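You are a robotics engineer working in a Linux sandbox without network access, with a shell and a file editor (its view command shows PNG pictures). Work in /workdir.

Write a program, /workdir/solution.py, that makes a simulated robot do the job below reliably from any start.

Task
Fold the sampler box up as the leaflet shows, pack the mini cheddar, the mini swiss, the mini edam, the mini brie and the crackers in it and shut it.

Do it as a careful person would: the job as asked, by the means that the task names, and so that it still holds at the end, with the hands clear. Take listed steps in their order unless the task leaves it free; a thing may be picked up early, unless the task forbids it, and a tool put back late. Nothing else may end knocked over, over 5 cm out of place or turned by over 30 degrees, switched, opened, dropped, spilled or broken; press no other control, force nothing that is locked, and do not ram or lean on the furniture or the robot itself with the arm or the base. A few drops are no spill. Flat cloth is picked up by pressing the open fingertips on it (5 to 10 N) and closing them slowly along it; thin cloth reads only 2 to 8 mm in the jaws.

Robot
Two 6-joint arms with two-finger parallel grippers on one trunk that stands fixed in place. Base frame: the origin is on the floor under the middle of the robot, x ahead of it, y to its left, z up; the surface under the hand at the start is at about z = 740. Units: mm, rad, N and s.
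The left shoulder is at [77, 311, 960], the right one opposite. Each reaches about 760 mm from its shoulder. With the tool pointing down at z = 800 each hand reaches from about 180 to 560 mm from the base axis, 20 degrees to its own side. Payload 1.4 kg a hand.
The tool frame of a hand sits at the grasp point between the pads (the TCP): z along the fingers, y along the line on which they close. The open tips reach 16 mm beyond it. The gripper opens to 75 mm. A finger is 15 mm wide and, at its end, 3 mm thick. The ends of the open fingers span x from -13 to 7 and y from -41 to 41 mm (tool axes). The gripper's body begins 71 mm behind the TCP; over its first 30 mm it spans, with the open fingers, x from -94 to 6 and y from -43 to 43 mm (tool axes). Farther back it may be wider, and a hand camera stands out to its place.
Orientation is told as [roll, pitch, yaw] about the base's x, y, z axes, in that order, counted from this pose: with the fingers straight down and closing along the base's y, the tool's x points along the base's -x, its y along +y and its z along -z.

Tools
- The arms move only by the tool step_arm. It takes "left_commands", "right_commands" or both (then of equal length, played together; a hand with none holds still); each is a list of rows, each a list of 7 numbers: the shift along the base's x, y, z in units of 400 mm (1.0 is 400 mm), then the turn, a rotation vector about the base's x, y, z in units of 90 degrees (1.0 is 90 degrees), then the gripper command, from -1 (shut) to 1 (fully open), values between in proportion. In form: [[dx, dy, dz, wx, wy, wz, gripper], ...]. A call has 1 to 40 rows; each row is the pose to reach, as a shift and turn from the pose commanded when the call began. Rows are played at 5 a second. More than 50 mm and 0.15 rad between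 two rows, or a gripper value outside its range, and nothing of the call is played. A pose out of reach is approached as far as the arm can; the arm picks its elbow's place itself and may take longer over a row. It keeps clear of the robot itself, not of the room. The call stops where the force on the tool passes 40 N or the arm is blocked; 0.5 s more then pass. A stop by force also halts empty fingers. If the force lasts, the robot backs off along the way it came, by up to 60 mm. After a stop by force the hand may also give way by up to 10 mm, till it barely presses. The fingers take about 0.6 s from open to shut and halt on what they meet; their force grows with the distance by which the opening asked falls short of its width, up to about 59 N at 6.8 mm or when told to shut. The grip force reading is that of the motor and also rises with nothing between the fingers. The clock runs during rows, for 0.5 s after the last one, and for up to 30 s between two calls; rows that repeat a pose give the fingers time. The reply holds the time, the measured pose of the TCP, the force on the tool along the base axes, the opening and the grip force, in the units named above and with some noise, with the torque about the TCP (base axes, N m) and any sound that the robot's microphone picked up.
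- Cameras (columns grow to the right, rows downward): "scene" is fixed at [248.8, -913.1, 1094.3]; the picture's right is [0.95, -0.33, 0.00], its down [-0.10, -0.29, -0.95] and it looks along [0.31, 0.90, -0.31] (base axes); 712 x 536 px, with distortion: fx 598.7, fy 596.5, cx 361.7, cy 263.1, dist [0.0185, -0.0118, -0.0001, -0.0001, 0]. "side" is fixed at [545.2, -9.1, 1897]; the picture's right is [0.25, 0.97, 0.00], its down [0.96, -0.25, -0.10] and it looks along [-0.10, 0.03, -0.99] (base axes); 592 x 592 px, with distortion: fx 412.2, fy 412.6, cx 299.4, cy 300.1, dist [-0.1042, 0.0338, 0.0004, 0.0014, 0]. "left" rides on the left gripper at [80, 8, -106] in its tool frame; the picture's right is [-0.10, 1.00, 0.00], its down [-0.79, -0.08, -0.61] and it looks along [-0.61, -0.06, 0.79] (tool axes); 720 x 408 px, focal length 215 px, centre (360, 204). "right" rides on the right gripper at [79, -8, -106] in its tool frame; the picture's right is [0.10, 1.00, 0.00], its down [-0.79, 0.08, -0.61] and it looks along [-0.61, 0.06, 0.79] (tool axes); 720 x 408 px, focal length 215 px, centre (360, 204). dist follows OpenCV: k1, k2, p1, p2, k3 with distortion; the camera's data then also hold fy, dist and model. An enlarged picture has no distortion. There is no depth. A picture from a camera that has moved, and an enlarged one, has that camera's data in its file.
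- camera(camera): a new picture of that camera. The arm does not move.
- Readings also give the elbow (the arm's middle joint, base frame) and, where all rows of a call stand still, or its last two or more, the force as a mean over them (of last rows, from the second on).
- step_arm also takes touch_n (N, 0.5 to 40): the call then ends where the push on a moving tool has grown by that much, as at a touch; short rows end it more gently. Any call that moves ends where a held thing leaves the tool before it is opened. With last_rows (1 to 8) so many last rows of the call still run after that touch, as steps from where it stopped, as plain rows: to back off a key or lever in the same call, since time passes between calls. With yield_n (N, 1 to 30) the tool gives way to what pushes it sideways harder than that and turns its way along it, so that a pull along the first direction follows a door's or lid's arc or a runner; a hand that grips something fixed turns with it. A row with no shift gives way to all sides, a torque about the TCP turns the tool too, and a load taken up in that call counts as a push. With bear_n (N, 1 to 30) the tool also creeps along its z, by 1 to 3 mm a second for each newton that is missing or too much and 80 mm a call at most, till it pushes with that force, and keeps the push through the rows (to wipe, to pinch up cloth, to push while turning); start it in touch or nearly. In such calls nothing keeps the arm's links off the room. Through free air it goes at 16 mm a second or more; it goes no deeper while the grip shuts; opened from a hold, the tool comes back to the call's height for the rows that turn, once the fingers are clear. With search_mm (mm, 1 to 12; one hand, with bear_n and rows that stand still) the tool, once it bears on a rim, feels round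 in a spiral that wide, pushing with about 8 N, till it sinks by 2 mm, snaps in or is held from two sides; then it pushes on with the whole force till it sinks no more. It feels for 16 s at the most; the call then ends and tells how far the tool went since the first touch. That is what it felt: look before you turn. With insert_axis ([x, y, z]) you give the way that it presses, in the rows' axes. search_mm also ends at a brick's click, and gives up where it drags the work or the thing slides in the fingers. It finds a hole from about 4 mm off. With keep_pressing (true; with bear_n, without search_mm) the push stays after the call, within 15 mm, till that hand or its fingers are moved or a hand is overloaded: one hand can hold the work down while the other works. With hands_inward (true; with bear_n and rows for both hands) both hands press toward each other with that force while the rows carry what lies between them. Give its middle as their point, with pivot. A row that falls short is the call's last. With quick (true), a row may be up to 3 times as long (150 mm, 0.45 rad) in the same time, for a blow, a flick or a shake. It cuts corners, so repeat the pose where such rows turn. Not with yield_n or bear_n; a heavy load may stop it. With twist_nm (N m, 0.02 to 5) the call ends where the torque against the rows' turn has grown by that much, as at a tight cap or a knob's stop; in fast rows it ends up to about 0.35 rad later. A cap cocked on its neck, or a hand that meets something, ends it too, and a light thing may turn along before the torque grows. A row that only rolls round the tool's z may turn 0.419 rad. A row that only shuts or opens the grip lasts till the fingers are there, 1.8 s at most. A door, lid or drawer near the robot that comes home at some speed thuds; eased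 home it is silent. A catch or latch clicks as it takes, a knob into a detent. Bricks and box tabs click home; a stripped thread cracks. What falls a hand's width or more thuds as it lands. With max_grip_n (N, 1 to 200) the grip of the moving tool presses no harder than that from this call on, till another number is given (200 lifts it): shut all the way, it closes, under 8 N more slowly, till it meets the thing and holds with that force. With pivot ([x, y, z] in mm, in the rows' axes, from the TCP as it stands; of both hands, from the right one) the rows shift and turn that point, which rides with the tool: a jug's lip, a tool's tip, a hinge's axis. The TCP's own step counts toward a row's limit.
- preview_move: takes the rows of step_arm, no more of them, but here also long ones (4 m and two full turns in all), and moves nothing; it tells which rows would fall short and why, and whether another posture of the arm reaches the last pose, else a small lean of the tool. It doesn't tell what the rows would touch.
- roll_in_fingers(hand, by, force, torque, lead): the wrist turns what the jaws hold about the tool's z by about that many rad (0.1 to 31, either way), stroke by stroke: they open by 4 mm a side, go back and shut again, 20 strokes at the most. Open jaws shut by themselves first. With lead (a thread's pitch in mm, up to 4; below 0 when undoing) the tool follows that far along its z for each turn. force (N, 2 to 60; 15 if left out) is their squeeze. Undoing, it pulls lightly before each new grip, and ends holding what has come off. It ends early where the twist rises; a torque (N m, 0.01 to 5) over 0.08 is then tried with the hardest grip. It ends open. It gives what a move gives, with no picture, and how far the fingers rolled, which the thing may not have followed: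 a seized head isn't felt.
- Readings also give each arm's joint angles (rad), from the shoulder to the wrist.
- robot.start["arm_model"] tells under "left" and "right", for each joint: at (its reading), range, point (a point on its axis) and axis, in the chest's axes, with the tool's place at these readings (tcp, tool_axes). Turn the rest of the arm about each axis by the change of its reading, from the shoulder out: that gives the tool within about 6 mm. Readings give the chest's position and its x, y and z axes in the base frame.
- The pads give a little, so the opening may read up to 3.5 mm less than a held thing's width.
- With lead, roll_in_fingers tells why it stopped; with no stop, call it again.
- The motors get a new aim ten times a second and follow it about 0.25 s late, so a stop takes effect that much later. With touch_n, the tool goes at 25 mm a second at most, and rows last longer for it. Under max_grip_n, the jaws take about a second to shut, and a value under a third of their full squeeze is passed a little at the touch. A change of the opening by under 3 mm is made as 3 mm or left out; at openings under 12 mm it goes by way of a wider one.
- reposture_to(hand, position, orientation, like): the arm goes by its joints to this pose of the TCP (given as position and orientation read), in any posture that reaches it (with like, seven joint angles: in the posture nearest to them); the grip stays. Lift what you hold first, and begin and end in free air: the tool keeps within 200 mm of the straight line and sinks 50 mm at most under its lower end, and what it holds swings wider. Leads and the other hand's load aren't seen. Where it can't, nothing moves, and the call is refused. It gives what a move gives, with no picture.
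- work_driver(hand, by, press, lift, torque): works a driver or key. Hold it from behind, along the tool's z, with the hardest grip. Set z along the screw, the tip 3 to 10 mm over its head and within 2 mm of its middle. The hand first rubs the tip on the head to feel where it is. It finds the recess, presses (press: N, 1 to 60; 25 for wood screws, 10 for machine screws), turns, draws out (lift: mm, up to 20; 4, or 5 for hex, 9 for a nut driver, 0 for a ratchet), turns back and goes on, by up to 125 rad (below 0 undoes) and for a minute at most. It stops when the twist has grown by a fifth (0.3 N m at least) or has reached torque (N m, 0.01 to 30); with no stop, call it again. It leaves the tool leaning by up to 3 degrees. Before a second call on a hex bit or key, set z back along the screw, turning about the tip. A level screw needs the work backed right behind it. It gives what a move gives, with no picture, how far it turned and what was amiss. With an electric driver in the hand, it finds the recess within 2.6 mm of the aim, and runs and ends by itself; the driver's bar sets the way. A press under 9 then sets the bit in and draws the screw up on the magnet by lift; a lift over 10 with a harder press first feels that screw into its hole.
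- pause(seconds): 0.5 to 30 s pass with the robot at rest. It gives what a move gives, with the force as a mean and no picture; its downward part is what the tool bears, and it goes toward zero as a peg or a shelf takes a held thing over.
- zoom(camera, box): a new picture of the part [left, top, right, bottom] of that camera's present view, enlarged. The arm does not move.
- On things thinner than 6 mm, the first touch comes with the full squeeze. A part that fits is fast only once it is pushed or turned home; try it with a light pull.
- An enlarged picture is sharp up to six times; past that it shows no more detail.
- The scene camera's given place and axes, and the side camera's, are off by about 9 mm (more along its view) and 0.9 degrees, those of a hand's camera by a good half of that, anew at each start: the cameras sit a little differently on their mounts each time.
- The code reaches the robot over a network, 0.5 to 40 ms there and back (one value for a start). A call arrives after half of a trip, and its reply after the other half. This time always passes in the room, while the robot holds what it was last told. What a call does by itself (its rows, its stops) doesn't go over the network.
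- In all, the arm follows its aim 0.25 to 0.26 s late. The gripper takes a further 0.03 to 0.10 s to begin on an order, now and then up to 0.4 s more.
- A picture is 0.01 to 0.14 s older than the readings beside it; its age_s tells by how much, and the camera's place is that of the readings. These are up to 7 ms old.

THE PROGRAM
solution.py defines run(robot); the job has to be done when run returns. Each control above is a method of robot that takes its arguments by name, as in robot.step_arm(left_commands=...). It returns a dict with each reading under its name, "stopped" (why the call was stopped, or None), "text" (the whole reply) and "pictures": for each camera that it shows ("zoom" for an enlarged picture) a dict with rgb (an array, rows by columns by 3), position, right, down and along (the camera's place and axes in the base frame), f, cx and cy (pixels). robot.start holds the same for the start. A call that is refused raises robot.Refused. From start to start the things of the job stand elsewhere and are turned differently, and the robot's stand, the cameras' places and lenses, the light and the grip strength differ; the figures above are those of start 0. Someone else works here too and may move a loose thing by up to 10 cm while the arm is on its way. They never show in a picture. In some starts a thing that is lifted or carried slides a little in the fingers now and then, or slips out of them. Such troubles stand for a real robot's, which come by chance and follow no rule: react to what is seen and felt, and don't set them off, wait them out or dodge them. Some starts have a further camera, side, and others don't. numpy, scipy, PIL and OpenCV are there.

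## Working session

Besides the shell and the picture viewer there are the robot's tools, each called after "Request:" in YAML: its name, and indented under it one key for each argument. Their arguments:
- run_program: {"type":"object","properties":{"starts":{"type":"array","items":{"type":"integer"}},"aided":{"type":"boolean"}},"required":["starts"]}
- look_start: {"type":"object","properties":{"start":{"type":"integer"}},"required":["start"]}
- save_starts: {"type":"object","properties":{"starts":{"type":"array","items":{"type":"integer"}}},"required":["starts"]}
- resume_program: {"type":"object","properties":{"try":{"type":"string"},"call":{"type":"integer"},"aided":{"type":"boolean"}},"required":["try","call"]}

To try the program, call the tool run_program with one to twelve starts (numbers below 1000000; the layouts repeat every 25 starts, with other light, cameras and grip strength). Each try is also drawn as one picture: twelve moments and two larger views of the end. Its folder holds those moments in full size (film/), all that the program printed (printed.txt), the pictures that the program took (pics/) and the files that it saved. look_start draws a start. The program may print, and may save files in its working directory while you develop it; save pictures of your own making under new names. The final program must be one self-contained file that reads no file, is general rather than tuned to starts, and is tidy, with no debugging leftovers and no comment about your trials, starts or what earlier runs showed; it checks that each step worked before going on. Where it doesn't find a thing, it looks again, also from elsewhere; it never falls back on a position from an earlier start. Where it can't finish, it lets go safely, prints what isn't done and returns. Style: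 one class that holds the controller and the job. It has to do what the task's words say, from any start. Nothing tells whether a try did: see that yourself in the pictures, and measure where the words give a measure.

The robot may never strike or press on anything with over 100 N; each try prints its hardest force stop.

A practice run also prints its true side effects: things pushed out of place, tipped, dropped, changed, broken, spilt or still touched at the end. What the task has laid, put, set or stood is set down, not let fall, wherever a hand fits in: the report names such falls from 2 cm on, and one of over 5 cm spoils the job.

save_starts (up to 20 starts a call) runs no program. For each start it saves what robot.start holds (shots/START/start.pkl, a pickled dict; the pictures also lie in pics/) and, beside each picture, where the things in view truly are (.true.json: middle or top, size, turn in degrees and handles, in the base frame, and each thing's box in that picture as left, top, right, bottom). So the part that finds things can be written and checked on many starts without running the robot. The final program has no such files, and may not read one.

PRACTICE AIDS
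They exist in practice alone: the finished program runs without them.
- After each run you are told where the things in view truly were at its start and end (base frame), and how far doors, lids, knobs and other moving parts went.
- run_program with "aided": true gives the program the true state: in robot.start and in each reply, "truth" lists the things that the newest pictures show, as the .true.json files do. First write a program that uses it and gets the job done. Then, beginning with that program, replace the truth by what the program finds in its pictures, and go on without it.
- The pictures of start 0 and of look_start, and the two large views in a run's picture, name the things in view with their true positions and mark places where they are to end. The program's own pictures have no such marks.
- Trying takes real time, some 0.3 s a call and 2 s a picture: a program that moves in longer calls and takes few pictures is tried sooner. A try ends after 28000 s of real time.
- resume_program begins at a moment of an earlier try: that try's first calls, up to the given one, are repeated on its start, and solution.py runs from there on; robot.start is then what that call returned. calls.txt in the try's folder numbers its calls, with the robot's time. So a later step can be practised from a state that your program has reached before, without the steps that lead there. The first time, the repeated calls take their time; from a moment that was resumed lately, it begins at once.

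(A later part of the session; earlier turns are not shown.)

Request:
resume_program:
  try: "026_start11"
  call: 94
  aided: true

```text
start 11: the program ran to its end; ended at 178 s after 118 calls; force stops 0; side effects: sampler is still touched; picture: runs/027_start11/film.png
truly, at the start (base frame, mm): sampler box middle [418.0, 6.0, 741.0], turned -168.0 degrees; mini cheddar middle [612.0, 175.0, 751.0], turned -37.0 degrees; sampler box inside top [418.0, 4.0, 743.0], turned -168.0 degrees; mini swiss middle [495.0, -439.0, 751.0], turned -144.0 degrees; mini edam middle [639.0, 376.0, 751.0], turned 49.0 degrees; mini brie middle [384.0, 341.0, 751.0], turned 163.0 degrees; crackers middle [702.0, -331.0, 751.0], turned 104.0 degrees; sampler box right front ear middle [270.0, 104.0, 741.0], turned to -0.0 degrees (shut 90.0, open 0.0); sampler box wall top middle [384.0, 160.0, 741.0], turned to -0.0 degrees (shut 90.0, open 0.0); sampler box front wall middle [390.0, 131.0, 741.0], turned to -0.0 degrees (shut 90.0, open 0.0); sampler box inner wall middle [378.0, 189.0, 741.0], turned to 0.0 degrees (shut 90.0, open 0.0); sampler box right side middle [298.0, -21.0, 741.0], turned to 0.0 degrees (shut 90.0, open 0.0); sampler box left front ear middle [511.0, 157.0, 741.0], turned to -0.0 degrees (shut 90.0, open 0.0); sampler box left side middle [538.0, 32.0, 741.0], turned to 0.0 degrees (shut 90.0, open 0.0); sampler box right lid wing middle [362.0, -268.0, 741.0], turned to 0.0 degrees (shut 90.0, open 0.0); sampler box right back ear middle [325.0, -145.0, 741.0], turned to 0.0 degrees (shut 90.0, open 0.0)
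truly, at the end (base frame, mm): sampler box middle [411.0, 8.0, 741.0], turned -171.0 degrees; mini cheddar middle [612.0, 175.0, 751.0], turned -37.0 degrees; sampler box inside top [412.0, 6.0, 743.0], turned -171.0 degrees; mini swiss middle [495.0, -439.0, 751.0], turned -144.0 degrees; mini edam middle [639.0, 376.0, 751.0], turned 49.0 degrees; mini brie middle [384.0, 341.0, 751.0], turned 163.0 degrees; crackers middle [702.0, -331.0, 751.0], turned 104.0 degrees; sampler box right side middle [307.0, -8.0, 767.0], turned to 70.8 degrees (shut 90.0, open 0.0); sampler box back wall middle [431.0, -119.0, 742.0], turned to 0.0 degrees (shut 90.0, open 0.0); sampler box right front ear middle [288.0, 118.0, 767.0], turned to -0.2 degrees (shut 90.0, open 0.0); sampler box left side middle [533.0, 27.0, 742.0], turned to 0.0 degrees (shut 90.0, open 0.0); sampler box front wall middle [392.0, 135.0, 742.0], turned to 0.0 degrees (shut 90.0, open 0.0); sampler box left back ear middle [552.0, -100.0, 742.0], turned to 0.0 degrees (shut 90.0, open 0.0); sampler box wall top middle [388.0, 164.0, 742.0], turned to -0.0 degrees (shut 90.0, open 0.0); sampler box right back ear middle [326.0, -134.0, 767.0], turned to -0.1 degrees (shut 90.0, open 0.0); sampler box inner wall middle [383.0, 193.0, 742.0], turned to -0.0 degrees (shut 90.0, open 0.0)
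truly, parts that move: sampler box right front ear turns from 90 (shut) to 0 (open) degrees: -0 at the start, -0.2 to -0 on the way, -0.2 at the end; sampler box wall top turns from 90 (shut) to 0 (open) degrees: -0 at the start, -0 to -0 on the way, -0 at the end; sampler box front wall turns from 90 (shut) to 0 (open) degrees: -0 at the start, -0 to -0 on the way, 0 at the end; sampler box inner wall turns from 90 (shut) to 0 (open) degrees: 0 at the start, 0 to 0 on the way, -0 at the end; sampler box right side turns from 90 (shut) to 0 (open) degrees: 0 at the start, 0 to 133.2 on the way, 70.8 at the end; sampler box left front ear turns from 90 (shut) to 0 (open) degrees: -0 at the start, -0 to -0 on the way, -0 at the end; sampler box left side turns from 90 (shut) to 0 (open) degrees: 0 at the start, 0 to 0 on the way, 0 at the end; sampler box right lid wing turns from 90 (shut) to 0 (open) degrees: 0 at the start, 0 to 0 on the way, 0 at the end
20 [136.6 -52.9  12.4] [ 0.9 -1.9  1. ] T 0.4 side+=29 [410.0, 8.0, 741.0] -171.0 tilt 0
95 [ 90.1 -53.   41.8] [-5.1  3.6 -0.8] T 5.1 side+=99 [411.0, 8.0, 741.0] -171.0 tilt 0
43 [129.7 -52.   28. ] [ 0.2 -0.1 -1.7] T -1.2 side+=52 [411.0, 8.0, 741.0] -171.0 tilt 0
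43 [128.3 -50.1  28.3] [-1.   2.4 -0.8] T 0.3 side+=52 [411.0, 8.0, 741.0] -171.0 tilt 0
SAVED  134 t 126.0
85.0 [ 93.5 -49.4  43.6] [-3.2  0.4  2.7] T 2.9 side+=94 [411.0, 8.0, 741.0] -171.0 tilt 0
33.0 [132.9 -51.2  22.4] [-0.   0.3  0.1] T 0.1 side+=53 [411.0, 8.0, 741.0] -171.0 tilt 0
33.0 [133.3 -50.4  20.9] [0.1 0.2 0.8] T 0.4 side+=53 [411.0, 8.0, 741.0] -171.0 tilt 0
SAVED  161 t 151.0
106.9 [ 77.6 -47.5  39.8] [-4.3  1.9 -1.6] T 4.6 side+=118 [411.0, 8.0, 741.0] -171.0 tilt 0
54.900000000000006 [122.2 -51.4  34.5] [ 0.8 -1.3  0.7] T -0.4 side+=64 [411.0, 8.0, 741.0] -171.0 tilt 0
54.900000000000006 [122.4 -51.3  34.4] [-0.3  1.5  0.5] T 0.4 side+=64 [411.0, 8.0, 741.0] -171.0 tilt 0
SAVED  193 t 168.2
stopped: stopped in row 7 (left hand): the arm was blocked (hand on the other arm); the commanded pose is now the measured one
PREVIEW left hand would fall short: row 1, 2, 3, 4, 5, 6, 7, 8, 9, 10 (row 1: the arm would meet the other arm; short by 19.0 mm and 0.052 rad; no clear posture reaches the last pose from here; it does with t
SAVED short 212 t 177.6
```

```bash
cd /workdir; ls dev runs; wc -l dev/*.py
```

```text
dev:
__pycache__
band.py
core.py
crop.py
errmodel.py
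errmodel2.py
exp.py
geo.py
guard2.pkl
handfit.py
hf11.pkl
hf4.pkl
hf7.pkl
ident.py
jc.py
lib.py
m.png
m2.png
model.py
montage.py
rect.png
rect.py
t1.py
t_cal.py
t_core.py
t_edge.py
t_g4.py
t_guard.py
t_guard2.py
t_guard3.py
t_tips.py
tips.py
truths.py

runs:
003_start8
004_start11
005_start11
006_start11
007_start11
007_start4
007_start7
008_start9
009_start9
010_start11
011_start11
012_start11
013_start11
014_start11
015_start11
016_start11
017_start11
018_start11
019_start11
020_start11
021_start11
022_start11
023_start11
024_start11
025_start11
026_start11
027_start11
   20 dev/band.py
  559 dev/core.py
    9 dev/crop.py
   36 dev/errmodel.py
   22 dev/errmodel2.py
   99 dev/exp.py
   14 dev/geo.py
   54 dev/handfit.py
   26 dev/ident.py
   29 dev/jc.py
   92 dev/lib.py
   52 dev/model.py
   17 dev/montage.py
   21 dev/rect.py
    5 dev/t1.py
   10 dev/t_cal.py
   15 dev/t_core.py
   10 dev/t_edge.py
    8 dev/t_g4.py
   30 dev/t_guard.py
   30 dev/t_guard2.py
   24 dev/t_guard3.py
   16 dev/t_tips.py
   14 dev/tips.py
   12 dev/truths.py
 1224 total
```

```bash
cd /workdir; cat dev/core.py
```

```text
from types import SimpleNamespace

import cv2
import numpy as np
from scipy.optimize import least_squares
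from scipy.spatial.transform import Rotation

HANDS = ("left", "right")
OTHER = {"left": "right", "right": "left"}
TABLE = 740.0
CARD = 3.0
UP = np.array([0.0, 0.0, 1.0])
DOWN = np.diag([-1.0, 1.0, -1.0])
JOINTS = [0, 1, 3, 4, 5, 6]
rad = np.radians

# Joint servos: gain (N m / rad), dead band of friction, its growth with load, flex and play.
GAIN = np.array([80.0, 80.0, 80.0, 10.0, 10.0, 10.0])
BAND = rad([0.38, 0.48, 0.80, 0.62, 0.68, 0.75])
BAND_PER_NM = rad([0.0, 0.10, 0.0, 0.4, 0.6, 0.0])
FLEX_PER_NM = rad([0.06, 0.05, 0.07, 0.6, 0.5, 0.5])
PLAY = rad([0.18, 0.07, 0.03, 0.08, 0.12, 0.11])
STAND_LEAN = rad(-0.8)


def mirrored(poly, sx, sy=1):
    points = [(sx * x, sy * y) for x, y in poly]
    return points if sx * sy > 0 else points[::-1]


def symmetric(half):
    return half + mirrored(half, -1)


def blank_panels():
    """The flat blank: name -> (parent, point on the crease, crease axis, outline).

    The origin is the middle of the floor; x runs across the blank and y toward the lid."""
    side = [(96.5, -98.2), (149.8, -98.2), (149.8, 98.2), (96.5, 98.2)]
    ear = [(99.7, 98.2), (147.7, 98.2), (147.7, 138.6), (137.5, 158.2), (99.7, 158.2)]
    wing = [(91.8, 161.2), (100.5, 162.8), (109.5, 168.3), (118.8, 178.5), (127.5, 191.5),
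            (136.8, 210), (136.8, 322.5), (91.8, 341.2)]
    inner = [(35.3, -212.6), (39, -215.7), (68, -215.7), (71.7, -212.6), (90.5, -212.6), (93.7, -161.3)]
    panels = {
        "base": (None, (0, 0), (0, 0), symmetric([(96.5, -101.6), (96.5, 101.5)])),
        "front": ("base", (0, -101.6), (-1, 0), symmetric([(98, -154.7), (98, -101.6)])),
        "top": ("front", (0, -154.7), (-1, 0), symmetric([(93.7, -161.3), (94, -154.7)])),
        "inner": ("top", (0, -161.3), (-1, 0), symmetric(inner)),
        "back": ("base", (0, 101.5), (1, 0), symmetric([(96.5, 101.5), (96.5, 154.4)])),
        "lid": ("back", (0, 154.4), (1, 0), symmetric([(92.5, 154.4), (92.5, 347.5)])),
        "flap": ("lid", (0, 347.5), (1, 0), symmetric([(87.3, 347.5), (75.2, 392)])),
    }
    for s, tag in ((1, "+"), (-1, "-")):
        panels["side" + tag] = ("base", (96.5 * s, 0), (0, -s), mirrored(side, s))
        panels["fear" + tag] = ("side" + tag, (0, -98.2), (-1, 0), mirrored(ear, s, -1))
        panels["bear" + tag] = ("side" + tag, (0, 98.2), (1, 0), mirrored(ear, s))
        panels["wing" + tag] = ("lid", (91.8 * s, 0), (0, -s), mirrored(wing, s))
    return {name: SimpleNamespace(parent=parent, point=np.array([*point, 0.0]), axis=np.array([*axis, 0.0]),
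                                  outline=np.array(outline, np.float32))
            for name, (parent, point, axis, outline) in panels.items()}


PANELS = blank_panels()
CREASES = list(PANELS)[1:]


def unit(v):
    v = np.asarray(v, float)
    return v / np.maximum(np.linalg.norm(v, axis=-1, keepdims=True), 1e-12)


def turn(v):
    return Rotation.from_rotvec(v).as_matrix()


def turn_of(R):
    return Rotation.from_matrix(R).as_rotvec()


def apply(R, v):
    return (R @ np.asarray(v, float)[..., None])[..., 0]


def nearest_rotation(M):
    u, _, vt = np.linalg.svd(M)
    return u @ vt


def angle_about(axis, a, b):
    return np.arctan2(np.sum(axis * np.cross(a, b), -1),
                      np.sum(a * b, -1) - np.sum(a * axis, -1) * np.sum(b * axis, -1))


def axes_from(z, x):
    z = unit(z)
    x = unit(x - z * np.sum(x * z, -1, keepdims=True))
    return np.stack([x, np.cross(z, x), z], -1)


def arm_from(model, chest):
    points = np.array(model["point"])[JOINTS] + chest
    axes = unit(np.array(model["axis"])[JOINTS])
    tcp, tool = np.array(model["tcp"]) + chest, nearest_rotation(np.array(model["tool_axes"]).T)
    wrist = points[4] + axes[4] * ((points[5] - points[4]) @ axes[4])
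    return SimpleNamespace(at=np.array(model["at"])[JOINTS], range=np.array(model["range"])[JOINTS], points=points,
                           axes=axes, tcp=tcp, tool=tool, wrist=wrist, offset=np.zeros(6), stand=(np.eye(3), np.zeros(3)))


def forward(arm, q):
    """Tool place and axes, joint points and joint axes for joint angles of shape (..., 6)."""
    q = np.asarray(q, float)
    R, t = np.broadcast_to(arm.stand[0], q.shape[:-1] + (3, 3)), np.broadcast_to(arm.stand[1], q.shape[:-1] + (3,))
    steps = turn(((q - arm.at)[..., None] * arm.axes).reshape(-1, 3)).reshape(q.shape + (3, 3))
    points, axes = [], []
    for i in range(6):
        points.append(R @ arm.points[i] + t)
        axes.append(R @ arm.axes[i])
        R = R @ steps[..., i, :, :]
        t = points[-1] - R @ arm.points[i]
    return R @ arm.tcp + t, R @ arm.tool, np.stack(points, -2), np.stack(axes, -2)


def inverse(arm, p, R):
    """Elbow-up joint angles for poses (n, 3), (n, 3, 3), and how far (rad) each stays inside the limits."""
    p, R = (p - arm.stand[1]) @ arm.stand[0], arm.stand[0].T @ R
    normal, foot = arm.axes[1], arm.points[0]
    radial = np.cross(normal, UP)
    wrist = p + R @ (arm.tool.T @ (arm.wrist - arm.tcp))
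    swing = angle_about(UP, radial, wrist - foot)
    back = turn(-swing[:, None] * UP)
    wrist, rest = apply(back, wrist - foot) + foot, back @ R @ arm.tool.T
    tilt_axis = unit(np.cross(normal, rest @ arm.axes[5])) * np.sign(np.cross(normal, arm.axes[5]) @ arm.axes[4])
    pitch = angle_about(normal, arm.axes[4], tilt_axis)
    rest = turn(-pitch[:, None] * normal) @ rest
    tilt = angle_about(arm.axes[4], arm.axes[5], rest @ arm.axes[5])
    rest = turn(-tilt[:, None] * arm.axes[4]) @ rest
    roll = angle_about(arm.axes[5], arm.tool[:, 0], rest @ arm.tool[:, 0])

    def flat(v):
        return v @ radial - 1j * v[..., 2]

    upper, fore = flat(arm.points[2] - arm.points[1]), flat(arm.points[3] - arm.points[2])
    goal = flat(wrist - arm.points[1]) - flat(arm.wrist - arm.points[3]) * np.exp(1j * pitch)
    cosine = (abs(goal) ** 2 - abs(upper) ** 2 - abs(fore) ** 2) / (2 * abs(upper) * abs(fore))
    bend = np.arccos(np.clip(cosine, -1, 1))
    elbow = bend - np.angle(fore / upper)
    shoulder = np.angle(goal / (upper + fore * np.exp(1j * elbow)))
    change = np.stack([swing * arm.axes[0][2], shoulder, elbow, pitch - shoulder - elbow, tilt, roll], -1)
    middle = arm.range.mean(1)
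    q = (arm.at + change - middle + np.pi) % (2 * np.pi) - np.pi + middle
    room = np.minimum(q - arm.range[:, 0], arm.range[:, 1] - q).min(-1)
    return q, np.minimum(room, np.where(cosine < 1, bend - 0.2, 0.8 - cosine))


def gravity_torque(arm, q):
    p, R, points, axes = forward(arm, q)
    masses = ((1, (points[..., 1, :] + points[..., 2, :]) / 2, 1.47),
              (2, (points[..., 2, :] + points[..., 3, :]) / 2, 0.98),
              (3, (points[..., 3, :] + points[..., 4, :]) / 2, 0.47),
              (4, points[..., 5, :], 0.40), (5, p + R @ np.array([-35.0, 0, -90]), 0.70))
    lever = np.cross(UP, axes)
    return sum(-9.81e-3 * kg * np.sum(lever * (centre[..., None, :] - points), -1) * (np.arange(6) <= link)
               for link, centre, kg in masses)


HAND_BALLS = np.array([[-45, 0, -166, 35], [-45, 0, -125, 35], [80, 0, -110, 18]]
                      + [[x, y, -80, 30] for x in (-70, -18) for y in (-20, 20)]
                      + [[-5, y, z, 22] for y in (-20, 20) for z in (0, -40)], float)


def arm_balls(arm, q):
    """Balls (..., n, 3) with radii that cover the arm and half the room that it keeps from the other one."""
    p, R, points, axes = forward(arm, q)
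    normal, wrist = axes[..., 1, :], points[..., 4, :]
    shoulder, elbow, fore = (points[..., i, :] - normal * np.sum((points[..., i, :] - wrist) * normal, -1, keepdims=True)
                             for i in (1, 2, 3))
    crook = elbow + 30 * np.cross(unit(fore - elbow), normal)
    links = ([(shoulder + u * (elbow - shoulder), 56) for u in (0.5, 0.7, 0.85)] + [(elbow, 68), (fore, 54), (wrist, 48)]
             + [(crook + u * (fore - crook), 45) for u in np.arange(0.15, 0.95, 0.15)] + [((fore + wrist) / 2, 48)])
    hand = p[..., None, :] + HAND_BALLS[:, :3] @ np.swapaxes(R, -1, -2)
    return np.concatenate([np.stack([c for c, _ in links], -2), hand], -2), np.r_[[r for _, r in links], HAND_BALLS[:, 3]]


def apart(a, b):
    """Free room between two sets of balls."""
    return (np.linalg.norm(a[0][..., :, None, :] - b[0][..., None, :, :], axis=-1) - a[1][:, None] - b[1]).min((-1, -2))


def chest_room(balls):
    centres, radii = balls
    beyond = np.maximum([-200, -430, 800] - centres, centres - [174, 430, 895])
    return (np.linalg.norm(np.maximum(beyond, 0), axis=-1) + np.minimum(beyond.max(-1), 0) - radii)[..., 3:].min(-1)


def camera_of(picture):
    return nearest_rotation(np.array([picture[k] for k in ("right", "down", "along")]).T), np.array(picture["position"])


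def project(picture, pose, points):
    d = (points - pose[1]) @ pose[0]
    x, y = d[..., 0] / np.maximum(d[..., 2], 1.0), d[..., 1] / np.maximum(d[..., 2], 1.0)
    if "dist" in picture:
        k1, k2, p1, p2, k3 = picture["dist"]
        r = np.minimum(x * x + y * y, 1.5)
        gain = 1 + r * (k1 + r * (k2 + r * k3))
        x, y = x * gain + 2 * p1 * x * y + p2 * (r + 2 * x * x), y * gain + p1 * (r + 2 * y * y) + 2 * p2 * x * y
    return np.stack([picture["cx"] + picture["f"] * x, picture["cy"] + picture.get("fy", picture["f"]) * y], -1)


def in_view(picture, pose, points, border=3):
    uv = project(picture, pose, points)
    height, width = picture["rgb"].shape[:2]
    return (((points - pose[1]) @ pose[0][:, 2] > 30) & (uv > border).all(-1)
            & (uv[..., 0] < width - border) & (uv[..., 1] < height - border))


def sample(image, uv):
    uv = uv.astype(np.float32) - np.float32(0.5)
    return cv2.remap(image, uv[..., 0], uv[..., 1], cv2.INTER_LINEAR, borderMode=cv2.BORDER_REPLICATE)


def colour_masks(picture):
    """Pixels that have the colour of card, and pixels that have the colour of the table."""
    smooth = cv2.GaussianBlur(picture["rgb"].astype(np.float32), (0, 0), 1.0)
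    red, green, blue = np.moveaxis(smooth, 2, 0)
    total = red + green + blue + 10
    card = ((red - green) / total > 0.03) & ((green - blue) / total > 0.015) & (total > 110) & (blue / total > 0.17)
    return card.astype(np.float32), ((green - red) / total > 0.05).astype(np.float32) * (green > blue)


def box_frame(place):
    return turn(UP * place[2]), np.array([place[0], place[1], TABLE])


def flat_outline(step=5.0):
    points, directions = [], []
    for panel in PANELS.values():
        for a, b in zip(panel.outline, np.roll(panel.outline, -1, 0)):
            along, count = unit(b - a), int(np.linalg.norm(b - a) // step)
            for i in range(count):
                p = a + (b - a) * (i + 0.5) / count
                outside = (float(p[0] + 6 * along[1]), float(p[1] - 6 * along[0]))
                if all(cv2.pointPolygonTest(q.outline, outside, False) < 0 for q in PANELS.values()):
                    points.append([*p, CARD])
                    directions.append([*along, 0])
    return np.array(points), np.array(directions)


FLAT_POINTS, FLAT_DIRECTIONS = flat_outline()


def locate_blank(views, near=None, cell=5.0):
    """Coarse place (x, y, yaw) of the flat blank from (picture, pose) pairs, with the share that matches."""
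    xs, ys = np.arange(-150, 1100, cell), np.arange(-800, 800, cell)
    ground = np.stack(np.broadcast_arrays(xs[:, None], ys[None], TABLE + CARD), -1)
    votes = np.zeros(ground.shape[:2], np.float32)
    for picture, pose in views:
        card, table = colour_masks(picture)
        votes += sample(card - table, project(picture, pose, ground)) * in_view(picture, pose, ground)
    votes = np.clip(votes, -1, 1)
    half, best = int(430 / cell), (-np.inf, None)
    padded = cv2.copyMakeBorder(votes, half, half, half, half, cv2.BORDER_CONSTANT, value=0)
    for yaw in rad(np.arange(0, 360, 2.0)) if near is None else near[2] + rad(np.arange(-12, 13, 2.0)):
        shape = np.zeros((2 * half + 1,) * 2, np.uint8)
        for panel in PANELS.values():
            corners = (panel.outline @ turn(UP * yaw)[:2, :2].T / cell + half)[:, ::-1]
            cv2.fillPoly(shape, [np.round(corners * 16).astype(np.int32)], 1, shift=4)
        kernel = 2.0 * shape - cv2.dilate(shape, np.ones((13, 13), np.uint8))
        score = cv2.matchTemplate(padded, kernel.astype(np.float32), cv2.TM_CCORR) / np.abs(kernel).sum()
        i, j = np.unravel_index(score.argmax(), score.shape)
        best = max(best, (score[i, j], (xs[i], ys[j], yaw)), key=lambda b: b[0])
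    return np.array(best[1]), best[0]


def fit_camera_to_blank(picture, pose, place, reach=45):
    """Camera pose from the flat blank's outline, with its information matrix; None if too little of it shows."""
    frame, origin = box_frame(place)
    points, directions = origin + FLAT_POINTS @ frame.T, FLAT_DIRECTIONS @ frame.T
    red = picture["rgb"][..., 0].astype(np.float32)
    card, table = colour_masks(picture)
    card = cv2.GaussianBlur(card, (0, 0), 1.0)
    R, t = pose
    for span in [s for s in (45, 35, 25, 16, 10, 6, 3, 2, 2) if s <= reach]:
        uv = project(picture, (R, t), points)
        normal = unit(project(picture, (R, t), points + directions / 2) - uv)[:, ::-1] * [-1, 1]
        step = 0.5 if span > 4 else 0.25
        offsets, k = np.arange(-span - 2, span + 2.01, step), int(0.75 / step)
        lines = uv[:, None] + normal[:, None] * offsets[:, None]
        profile = sample(card * 120 if span > 4 else red, lines)
        drop = np.pad(profile[:, :-2 * k] - profile[:, 2 * k:], ((0, 0), (k, k)))
        score = drop * sample(table, lines + 6 * normal[:, None]) * (sample(card, lines - 3 * normal[:, None]) > 0.5)
        found, strength = peaks(score * np.exp(-0.5 * (offsets / span) ** 2), drop, offsets)
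        good = (strength > 8) & in_view(picture, (R, t), points)
        if good.sum() < 40:
            return None
        targets, sigma = (uv + normal * found[:, None])[good], max(0.3, span / 5)

        def misfit(x):
            seen = project(picture, (turn(x[3:]) @ R, t + x[:3]), points[good])
            return np.sum((seen - targets) * normal[good], 1)

        for _ in range(4):
            r, J = linearise(misfit, [0.1] * 3 + [1e-4] * 3)
            weight = 1 / (sigma ** 2 + r ** 2)
            information = J.T @ (J * weight[:, None])
            x = -np.linalg.solve(information + np.diag([1 / 25] * 3 + [1e3] * 3), J.T @ (weight * r))
            R, t = turn(x[3:]) @ R, t + x[:3]
    return SimpleNamespace(R=R, t=t, information=information, count=good.sum()) if np.median(abs(r)) < 0.5 else None


def peaks(score, value, offsets):
    """For each row, the offset with the best score, refined on value, and that score."""
    rows, j = np.arange(len(score)), np.clip(score.argmax(1), 1, len(offsets) - 2)
    before, here, after = value[rows, j - 1], value[rows, j], value[rows, j + 1]
    shift = 0.5 * (before - after) / np.minimum(before - 2 * here + after, -1e-6)
    return offsets[j] + (offsets[1] - offsets[0]) * np.clip(shift, -1, 1), score[rows, j]


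def linearise(function, steps):
    value = function(np.zeros(len(steps)))
    return value, np.array([(function(e * h) - value) / h for e, h in zip(np.eye(len(steps)), steps)]).T


class Rig:
    def __init__(self, robot):
        self.robot = robot
        self.reply = robot.start
        chest = np.array(robot.start["chest position"])
        self.nominal, self.arms = ({h: arm_from(robot.start["arm_model"][h], chest) for h in HANDS} for _ in range(2))
        self.command = {h: self.read_joints(h) for h in HANDS}
        self.opening = {h: robot.start[h + "_finger_gap"] for h in HANDS}
        self.mounts, self.fixed = {}, {}
        for name, picture in robot.start["pictures"].items():
            R, t = camera_of(picture)
            if name in HANDS:
                p, tool = self.read_pose(name)
                self.mounts[name] = (tool.T @ R, tool.T @ (t - p))
            else:
                self.fixed[name] = (R, t)
        self.place = None
        self.angles = dict.fromkeys(CREASES, 0.0)

    # ---- readings

    def read_pose(self, h):
        return (np.array(self.reply[h + "_position"]),
                Rotation.from_euler("xyz", self.reply[h + "_orientation"]).as_matrix() @ DOWN)

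    def read_joints(self, h):
        """Joint angles that give the read tool pose in the arm model."""
        arm, (p, R) = self.nominal[h], self.read_pose(h)
        q = np.array(self.reply[h + "_joint angles"])[JOINTS]
        for _ in range(2):
            here, axes_here, points, axes = forward(arm, q)
            J = np.vstack([np.cross(axes, here - points).T, 200 * axes.T])
            q = q + np.linalg.solve(J.T @ J + 400 * np.eye(6), J.T @ np.r_[p - here, 200 * turn_of(R @ axes_here.T)])
        return q

    def give(self, h, q, lag):
        """What flex and play add to the read joint angles when the command leads them by lag."""
        load = GAIN * (lag - np.clip(lag, -1.5 * BAND, 1.5 * BAND))
        return FLEX_PER_NM * (gravity_torque(self.arms[h], q) - load) - PLAY * np.tanh(2 * lag / BAND)

    def joints(self, h):
        q = self.read_joints(h)
        return q + self.arms[h].offset + self.give(h, q, self.command[h] - q)

    def pose(self, h):
        return forward(self.arms[h], self.joints(h))[:2]

    def gap(self, h):
        return self.reply[h + "_finger_gap"]

    def force(self, h):
        return np.array(self.reply.get(h + "_mean force", self.reply[h + "_contact_force"]))

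    # ---- motion

    def call(self, name, **arguments):
        reply = getattr(self.robot, name)(**arguments)
        if "left_position" in reply:
            self.reply = reply
        return reply

    def commands_for(self, h, path, pushes=None):
        """Joint commands that lead the true joints along path against friction, pushing with pushes (N)."""
        arm = self.arms[h]
        torque = gravity_torque(arm, path)
        bands = BAND + BAND_PER_NM * np.abs(torque)
        extra = np.zeros_like(path)
        if pushes is not None:
            p, R, points, axes = forward(arm, path)
            levers = np.cross(axes, (p + 16 * R[:, :, 2])[:, None] - points)
            extra = np.sum(levers * pushes[:, None], -1) / 1000 * (1 / GAIN + FLEX_PER_NM)
        here = self.joints(h)
        lead = np.clip((self.command[h] - self.read_joints(h)) / bands[0], -1, 1)
        commands = []
        for q, weight, band, push in zip(path, torque, bands, extra):
            moving = np.abs(q - here) > rad(0.08)
            lead = np.where(moving, np.sign(q - here), 0.7 * lead)
            here = np.where(moving, q, here)
            commands.append(q - arm.offset - FLEX_PER_NM * weight + lead * (band + PLAY) + push)
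        return np.clip(commands, arm.range[:, 0] + 0.01, arm.range[:, 1] - 0.01)

    def play(self, plans, hold=0, **options):
        """Play {hand: (joint commands, openings)} in step; rows that are too long are split."""
        count = max(len(q) for q, _ in plans.values())
        table = {}
        for h, (q, gaps) in plans.items():
            rows = np.vstack([np.r_[self.command[h], self.opening[h]], np.c_[q, np.broadcast_to(gaps, len(q))]])
            table[h] = rows[np.minimum(np.arange(count + 1), len(q))]
        parts = np.ones(count)
        for h, rows in table.items():
            p, R = forward(self.arms[h], rows[:, :6])[:2]
            turns = np.linalg.norm(turn_of(R[1:] @ R[:-1].transpose(0, 2, 1)), axis=1)
            parts = np.maximum(parts, np.ceil(np.maximum(np.linalg.norm(np.diff(p, axis=0), axis=1) / 45, turns / 0.14)))
        times = np.concatenate([i + np.arange(1, n + 1) / n for i, n in enumerate(parts)] + [np.full(hold, count)])
        for first in range(0, len(times), 40):
            arguments = {}
            for h, rows in table.items():
                chunk = np.array([np.interp(times[first:first + 40], np.arange(count + 1), c) for c in rows.T]).T
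                (p0, R0), (p, R) = (forward(self.nominal[h], q)[:2] for q in (self.command[h], chunk[:, :6]))
                arguments[h + "_commands"] = np.c_[(p - p0) / 400, turn_of(R @ R0.T) / (np.pi / 2),
                                                   np.clip(chunk[:, 6] / 37.5 - 1, -1, 1)].tolist()
                self.command[h], self.opening[h] = chunk[-1, :6], chunk[-1, 6]
            stopped = self.call("step_arm", **arguments, **options)["stopped"]
            if stopped:
                print("stopped:", stopped)
                for h in plans:
                    self.command[h] = self.read_joints(h)
                return False
        return True

    def joint_line(self, h, start, goal, step=32.0):
        p, R = forward(self.arms[h], np.linspace(start, goal, 9))[:2]
        span = max(np.linalg.norm(np.diff(p, axis=0), axis=1).max() / step,
                   np.linalg.norm(turn_of(R[1:] @ R[:-1].transpose(0, 2, 1)), axis=1).max() / 0.125)
        return np.linspace(start, goal, int(8 * span) + 2)[1:]

    def swing(self, goals, gaps=None, hold=1):
        """Move hands straight in joint space to true joint angles."""
        gaps = {**self.opening, **(gaps or {})}
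        return self.play({h: (self.commands_for(h, self.joint_line(h, self.joints(h), q)), gaps[h])
                          for h, q in goals.items()}, hold)

    def solve(self, h, p, R):
        q, room = inverse(self.arms[h], np.array([p], float), np.array([R]))
        return q[0] if room[0] > 0 else None

    # ---- pictures

    def camera_pose(self, name):
        if name not in HANDS:
            return self.fixed[name]
        (p, tool), (R, t) = self.pose(name), self.mounts[name]
        return tool @ R, p + tool @ t

    def look(self, name):
        return self.call("camera", camera=name)["pictures"][name], self.camera_pose(name)

    def look_close(self, name, points, margin=12):
        """An enlarged picture that frames the points."""
        whole, pose = self.robot.start["pictures"][name], self.camera_pose(name)
        size = np.array(whole["rgb"].shape[1::-1], float)
        uv = project(whole, pose, np.asarray(points))
        low, high = np.clip(uv.min(0) - margin, 0, size), np.clip(uv.max(0) + margin, 0, size)
        half = size * np.clip(((high - low) / size).max(), 1 / 6, 1) / 2
        centre = np.clip((low + high) / 2, half, size - half)
        box = [int(v) for v in np.r_[centre - half, centre + half]]
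        return self.call("zoom", camera=name, box=box)["pictures"]["zoom"], pose

    # ---- calibration

    def park(self, h):
        foot = self.arms[h].points[0]
        outward = unit([1.0, 0.8 * np.sign(foot[1]), 0.0])
        return self.solve(h, np.r_[(foot + 270 * outward)[:2], TABLE + 250], axes_from(-UP, -outward))

    def survey_postures(self, h, count=6):
        """Varied postures from which the hand's camera sees much of the blank."""
        rng, n = np.random.default_rng(0), 3000
        frame, origin = box_frame(self.place)
        outline = origin + FLAT_POINTS[::6] @ frame.T
        side = np.sign(self.arms[h].points[0][1])
        p = np.c_[rng.uniform(260, 500, n), side * rng.uniform(-40, 260, n), TABLE + rng.uniform(70, 170, n)]
        R = turn(np.c_[rng.uniform(-0.5, 0.5, (n, 2)), np.zeros(n)]) @ turn(rng.uniform(-3, 3, (n, 1)) * UP) @ DOWN
        q, room = inverse(self.arms[h], p, R)
        mount, eye = self.mounts[h]
        local = (outline - (p + R @ eye)[:, None]) @ (R @ mount)
        x, y = local[..., 0] / local[..., 2], local[..., 1] / local[..., 2]
        seen = ((local[..., 2] > 0) & (abs(x) < 1.55) & (y > -0.85) & (y < np.where(abs(x) < 0.8, -0.05, 0.85))).mean(1)
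        options = q[(room > 0.15) & ((p + R @ eye)[:, 2] > TABLE + 130) & (seen > 0.45)]
        chosen = [options.mean(0)]
        for _ in range(count):
            apart = np.linalg.norm((options[:, None] - np.array(chosen)) * [1.5, 1, 1, 1.3, 1.5, 0.6], axis=2).min(1)
            chosen.append(options[apart.argmax()])
        return sorted(chosen[1:], key=lambda q: q[5])

    def survey(self):
        """Find the blank, and from it the joints' offsets and the cameras' true places."""
        self.swing({h: self.park(h) for h in HANDS}, dict.fromkeys(HANDS, 75.0))
        self.place, match = locate_blank([self.look(name) for name in self.fixed])
        sightings = []
        for h in HANDS:
            for q in self.survey_postures(h):
                self.swing({h: q}, hold=2)
                fit = self.sight_blank(*self.look(h))
                if fit:
                    read = self.read_joints(h)
                    sightings.append((h, read + self.give(h, read, self.command[h] - read), fit))
            self.swing({h: self.park(h)})
        rms = self.calibrate_arms(sightings)
        frame, origin = box_frame(self.place)
        for name in self.fixed:
            fit = self.sight_blank(*self.look_close(name, origin + FLAT_POINTS @ frame.T, margin=30))
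            if fit:
                self.fixed[name] = (fit.R, fit.t)
        return match, len(sightings), rms

    def sight_blank(self, picture, pose):
        """Where the camera must be for the flat blank to lie at its supposed place."""
        seen, _ = locate_blank([(picture, pose)], near=self.place)
        fit = fit_camera_to_blank(picture, pose, seen, reach=25)
        if fit:
            (frame, origin), (seen_frame, seen_origin) = box_frame(self.place), box_frame(seen)
            spin = frame @ seen_frame.T
            both = np.kron(np.eye(2), spin)
            fit.R, fit.t = spin @ fit.R, spin @ (fit.t - seen_origin) + origin
            fit.information = both @ fit.information @ both.T
        return fit

    def calibrate_arms(self, sightings):
        frame, origin = box_frame(self.place)
        scatter = np.diag([0.4 ** 2] * 3 + [rad(0.15) ** 2] * 3)
        roots = [np.linalg.cholesky(np.linalg.inv(scatter + 4 * np.linalg.inv(fit.information))).T
                 for _, _, fit in sightings]
        spread = np.r_[40, 40, rad(4), np.tile(np.r_[rad([0.7, 1.3, 1.0, 2, 1.5, 2.5]), 3, 3, 3, rad([0.35] * 3),
                                                     7, 3, 3, rad([0.2, 0.4])], 2)]

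        def unpack(x, h):
            own, foot = x[3 + 17 * HANDS.index(h):][:17], self.arms[h].points[0]
            lean = turn([own[15], own[16] + STAND_LEAN, 0.0])
            self.arms[h].offset, self.arms[h].stand = own[:6], (lean, foot + own[12:15] - lean @ foot)
            return turn(own[9:12]) @ self.mounts[h][0], self.mounts[h][1] + own[6:9]

        def misfit(scaled):
            x, out = scaled * spread, [scaled]
            spin, mounts = turn(UP * x[2]), {h: unpack(x, h) for h in HANDS}
            for (h, q, fit), root in zip(sightings, roots):
                p, tool = forward(self.arms[h], q + self.arms[h].offset)[:2]
                seen = spin @ (fit.t - origin) + origin + np.r_[x[:2], 0]
                out.append(root @ np.r_[p + tool @ mounts[h][1] - seen, turn_of(tool @ mounts[h][0] @ (spin @ fit.R).T)])
            return np.concatenate(out)

        result = least_squares(misfit, np.zeros(len(spread)), loss="soft_l1", f_scale=2.0)
        x = result.x * spread
        self.place = self.place + x[:3]
        self.mounts = {h: unpack(x, h) for h in HANDS}
        return np.sqrt(np.mean(result.fun[len(spread):] ** 2))
```

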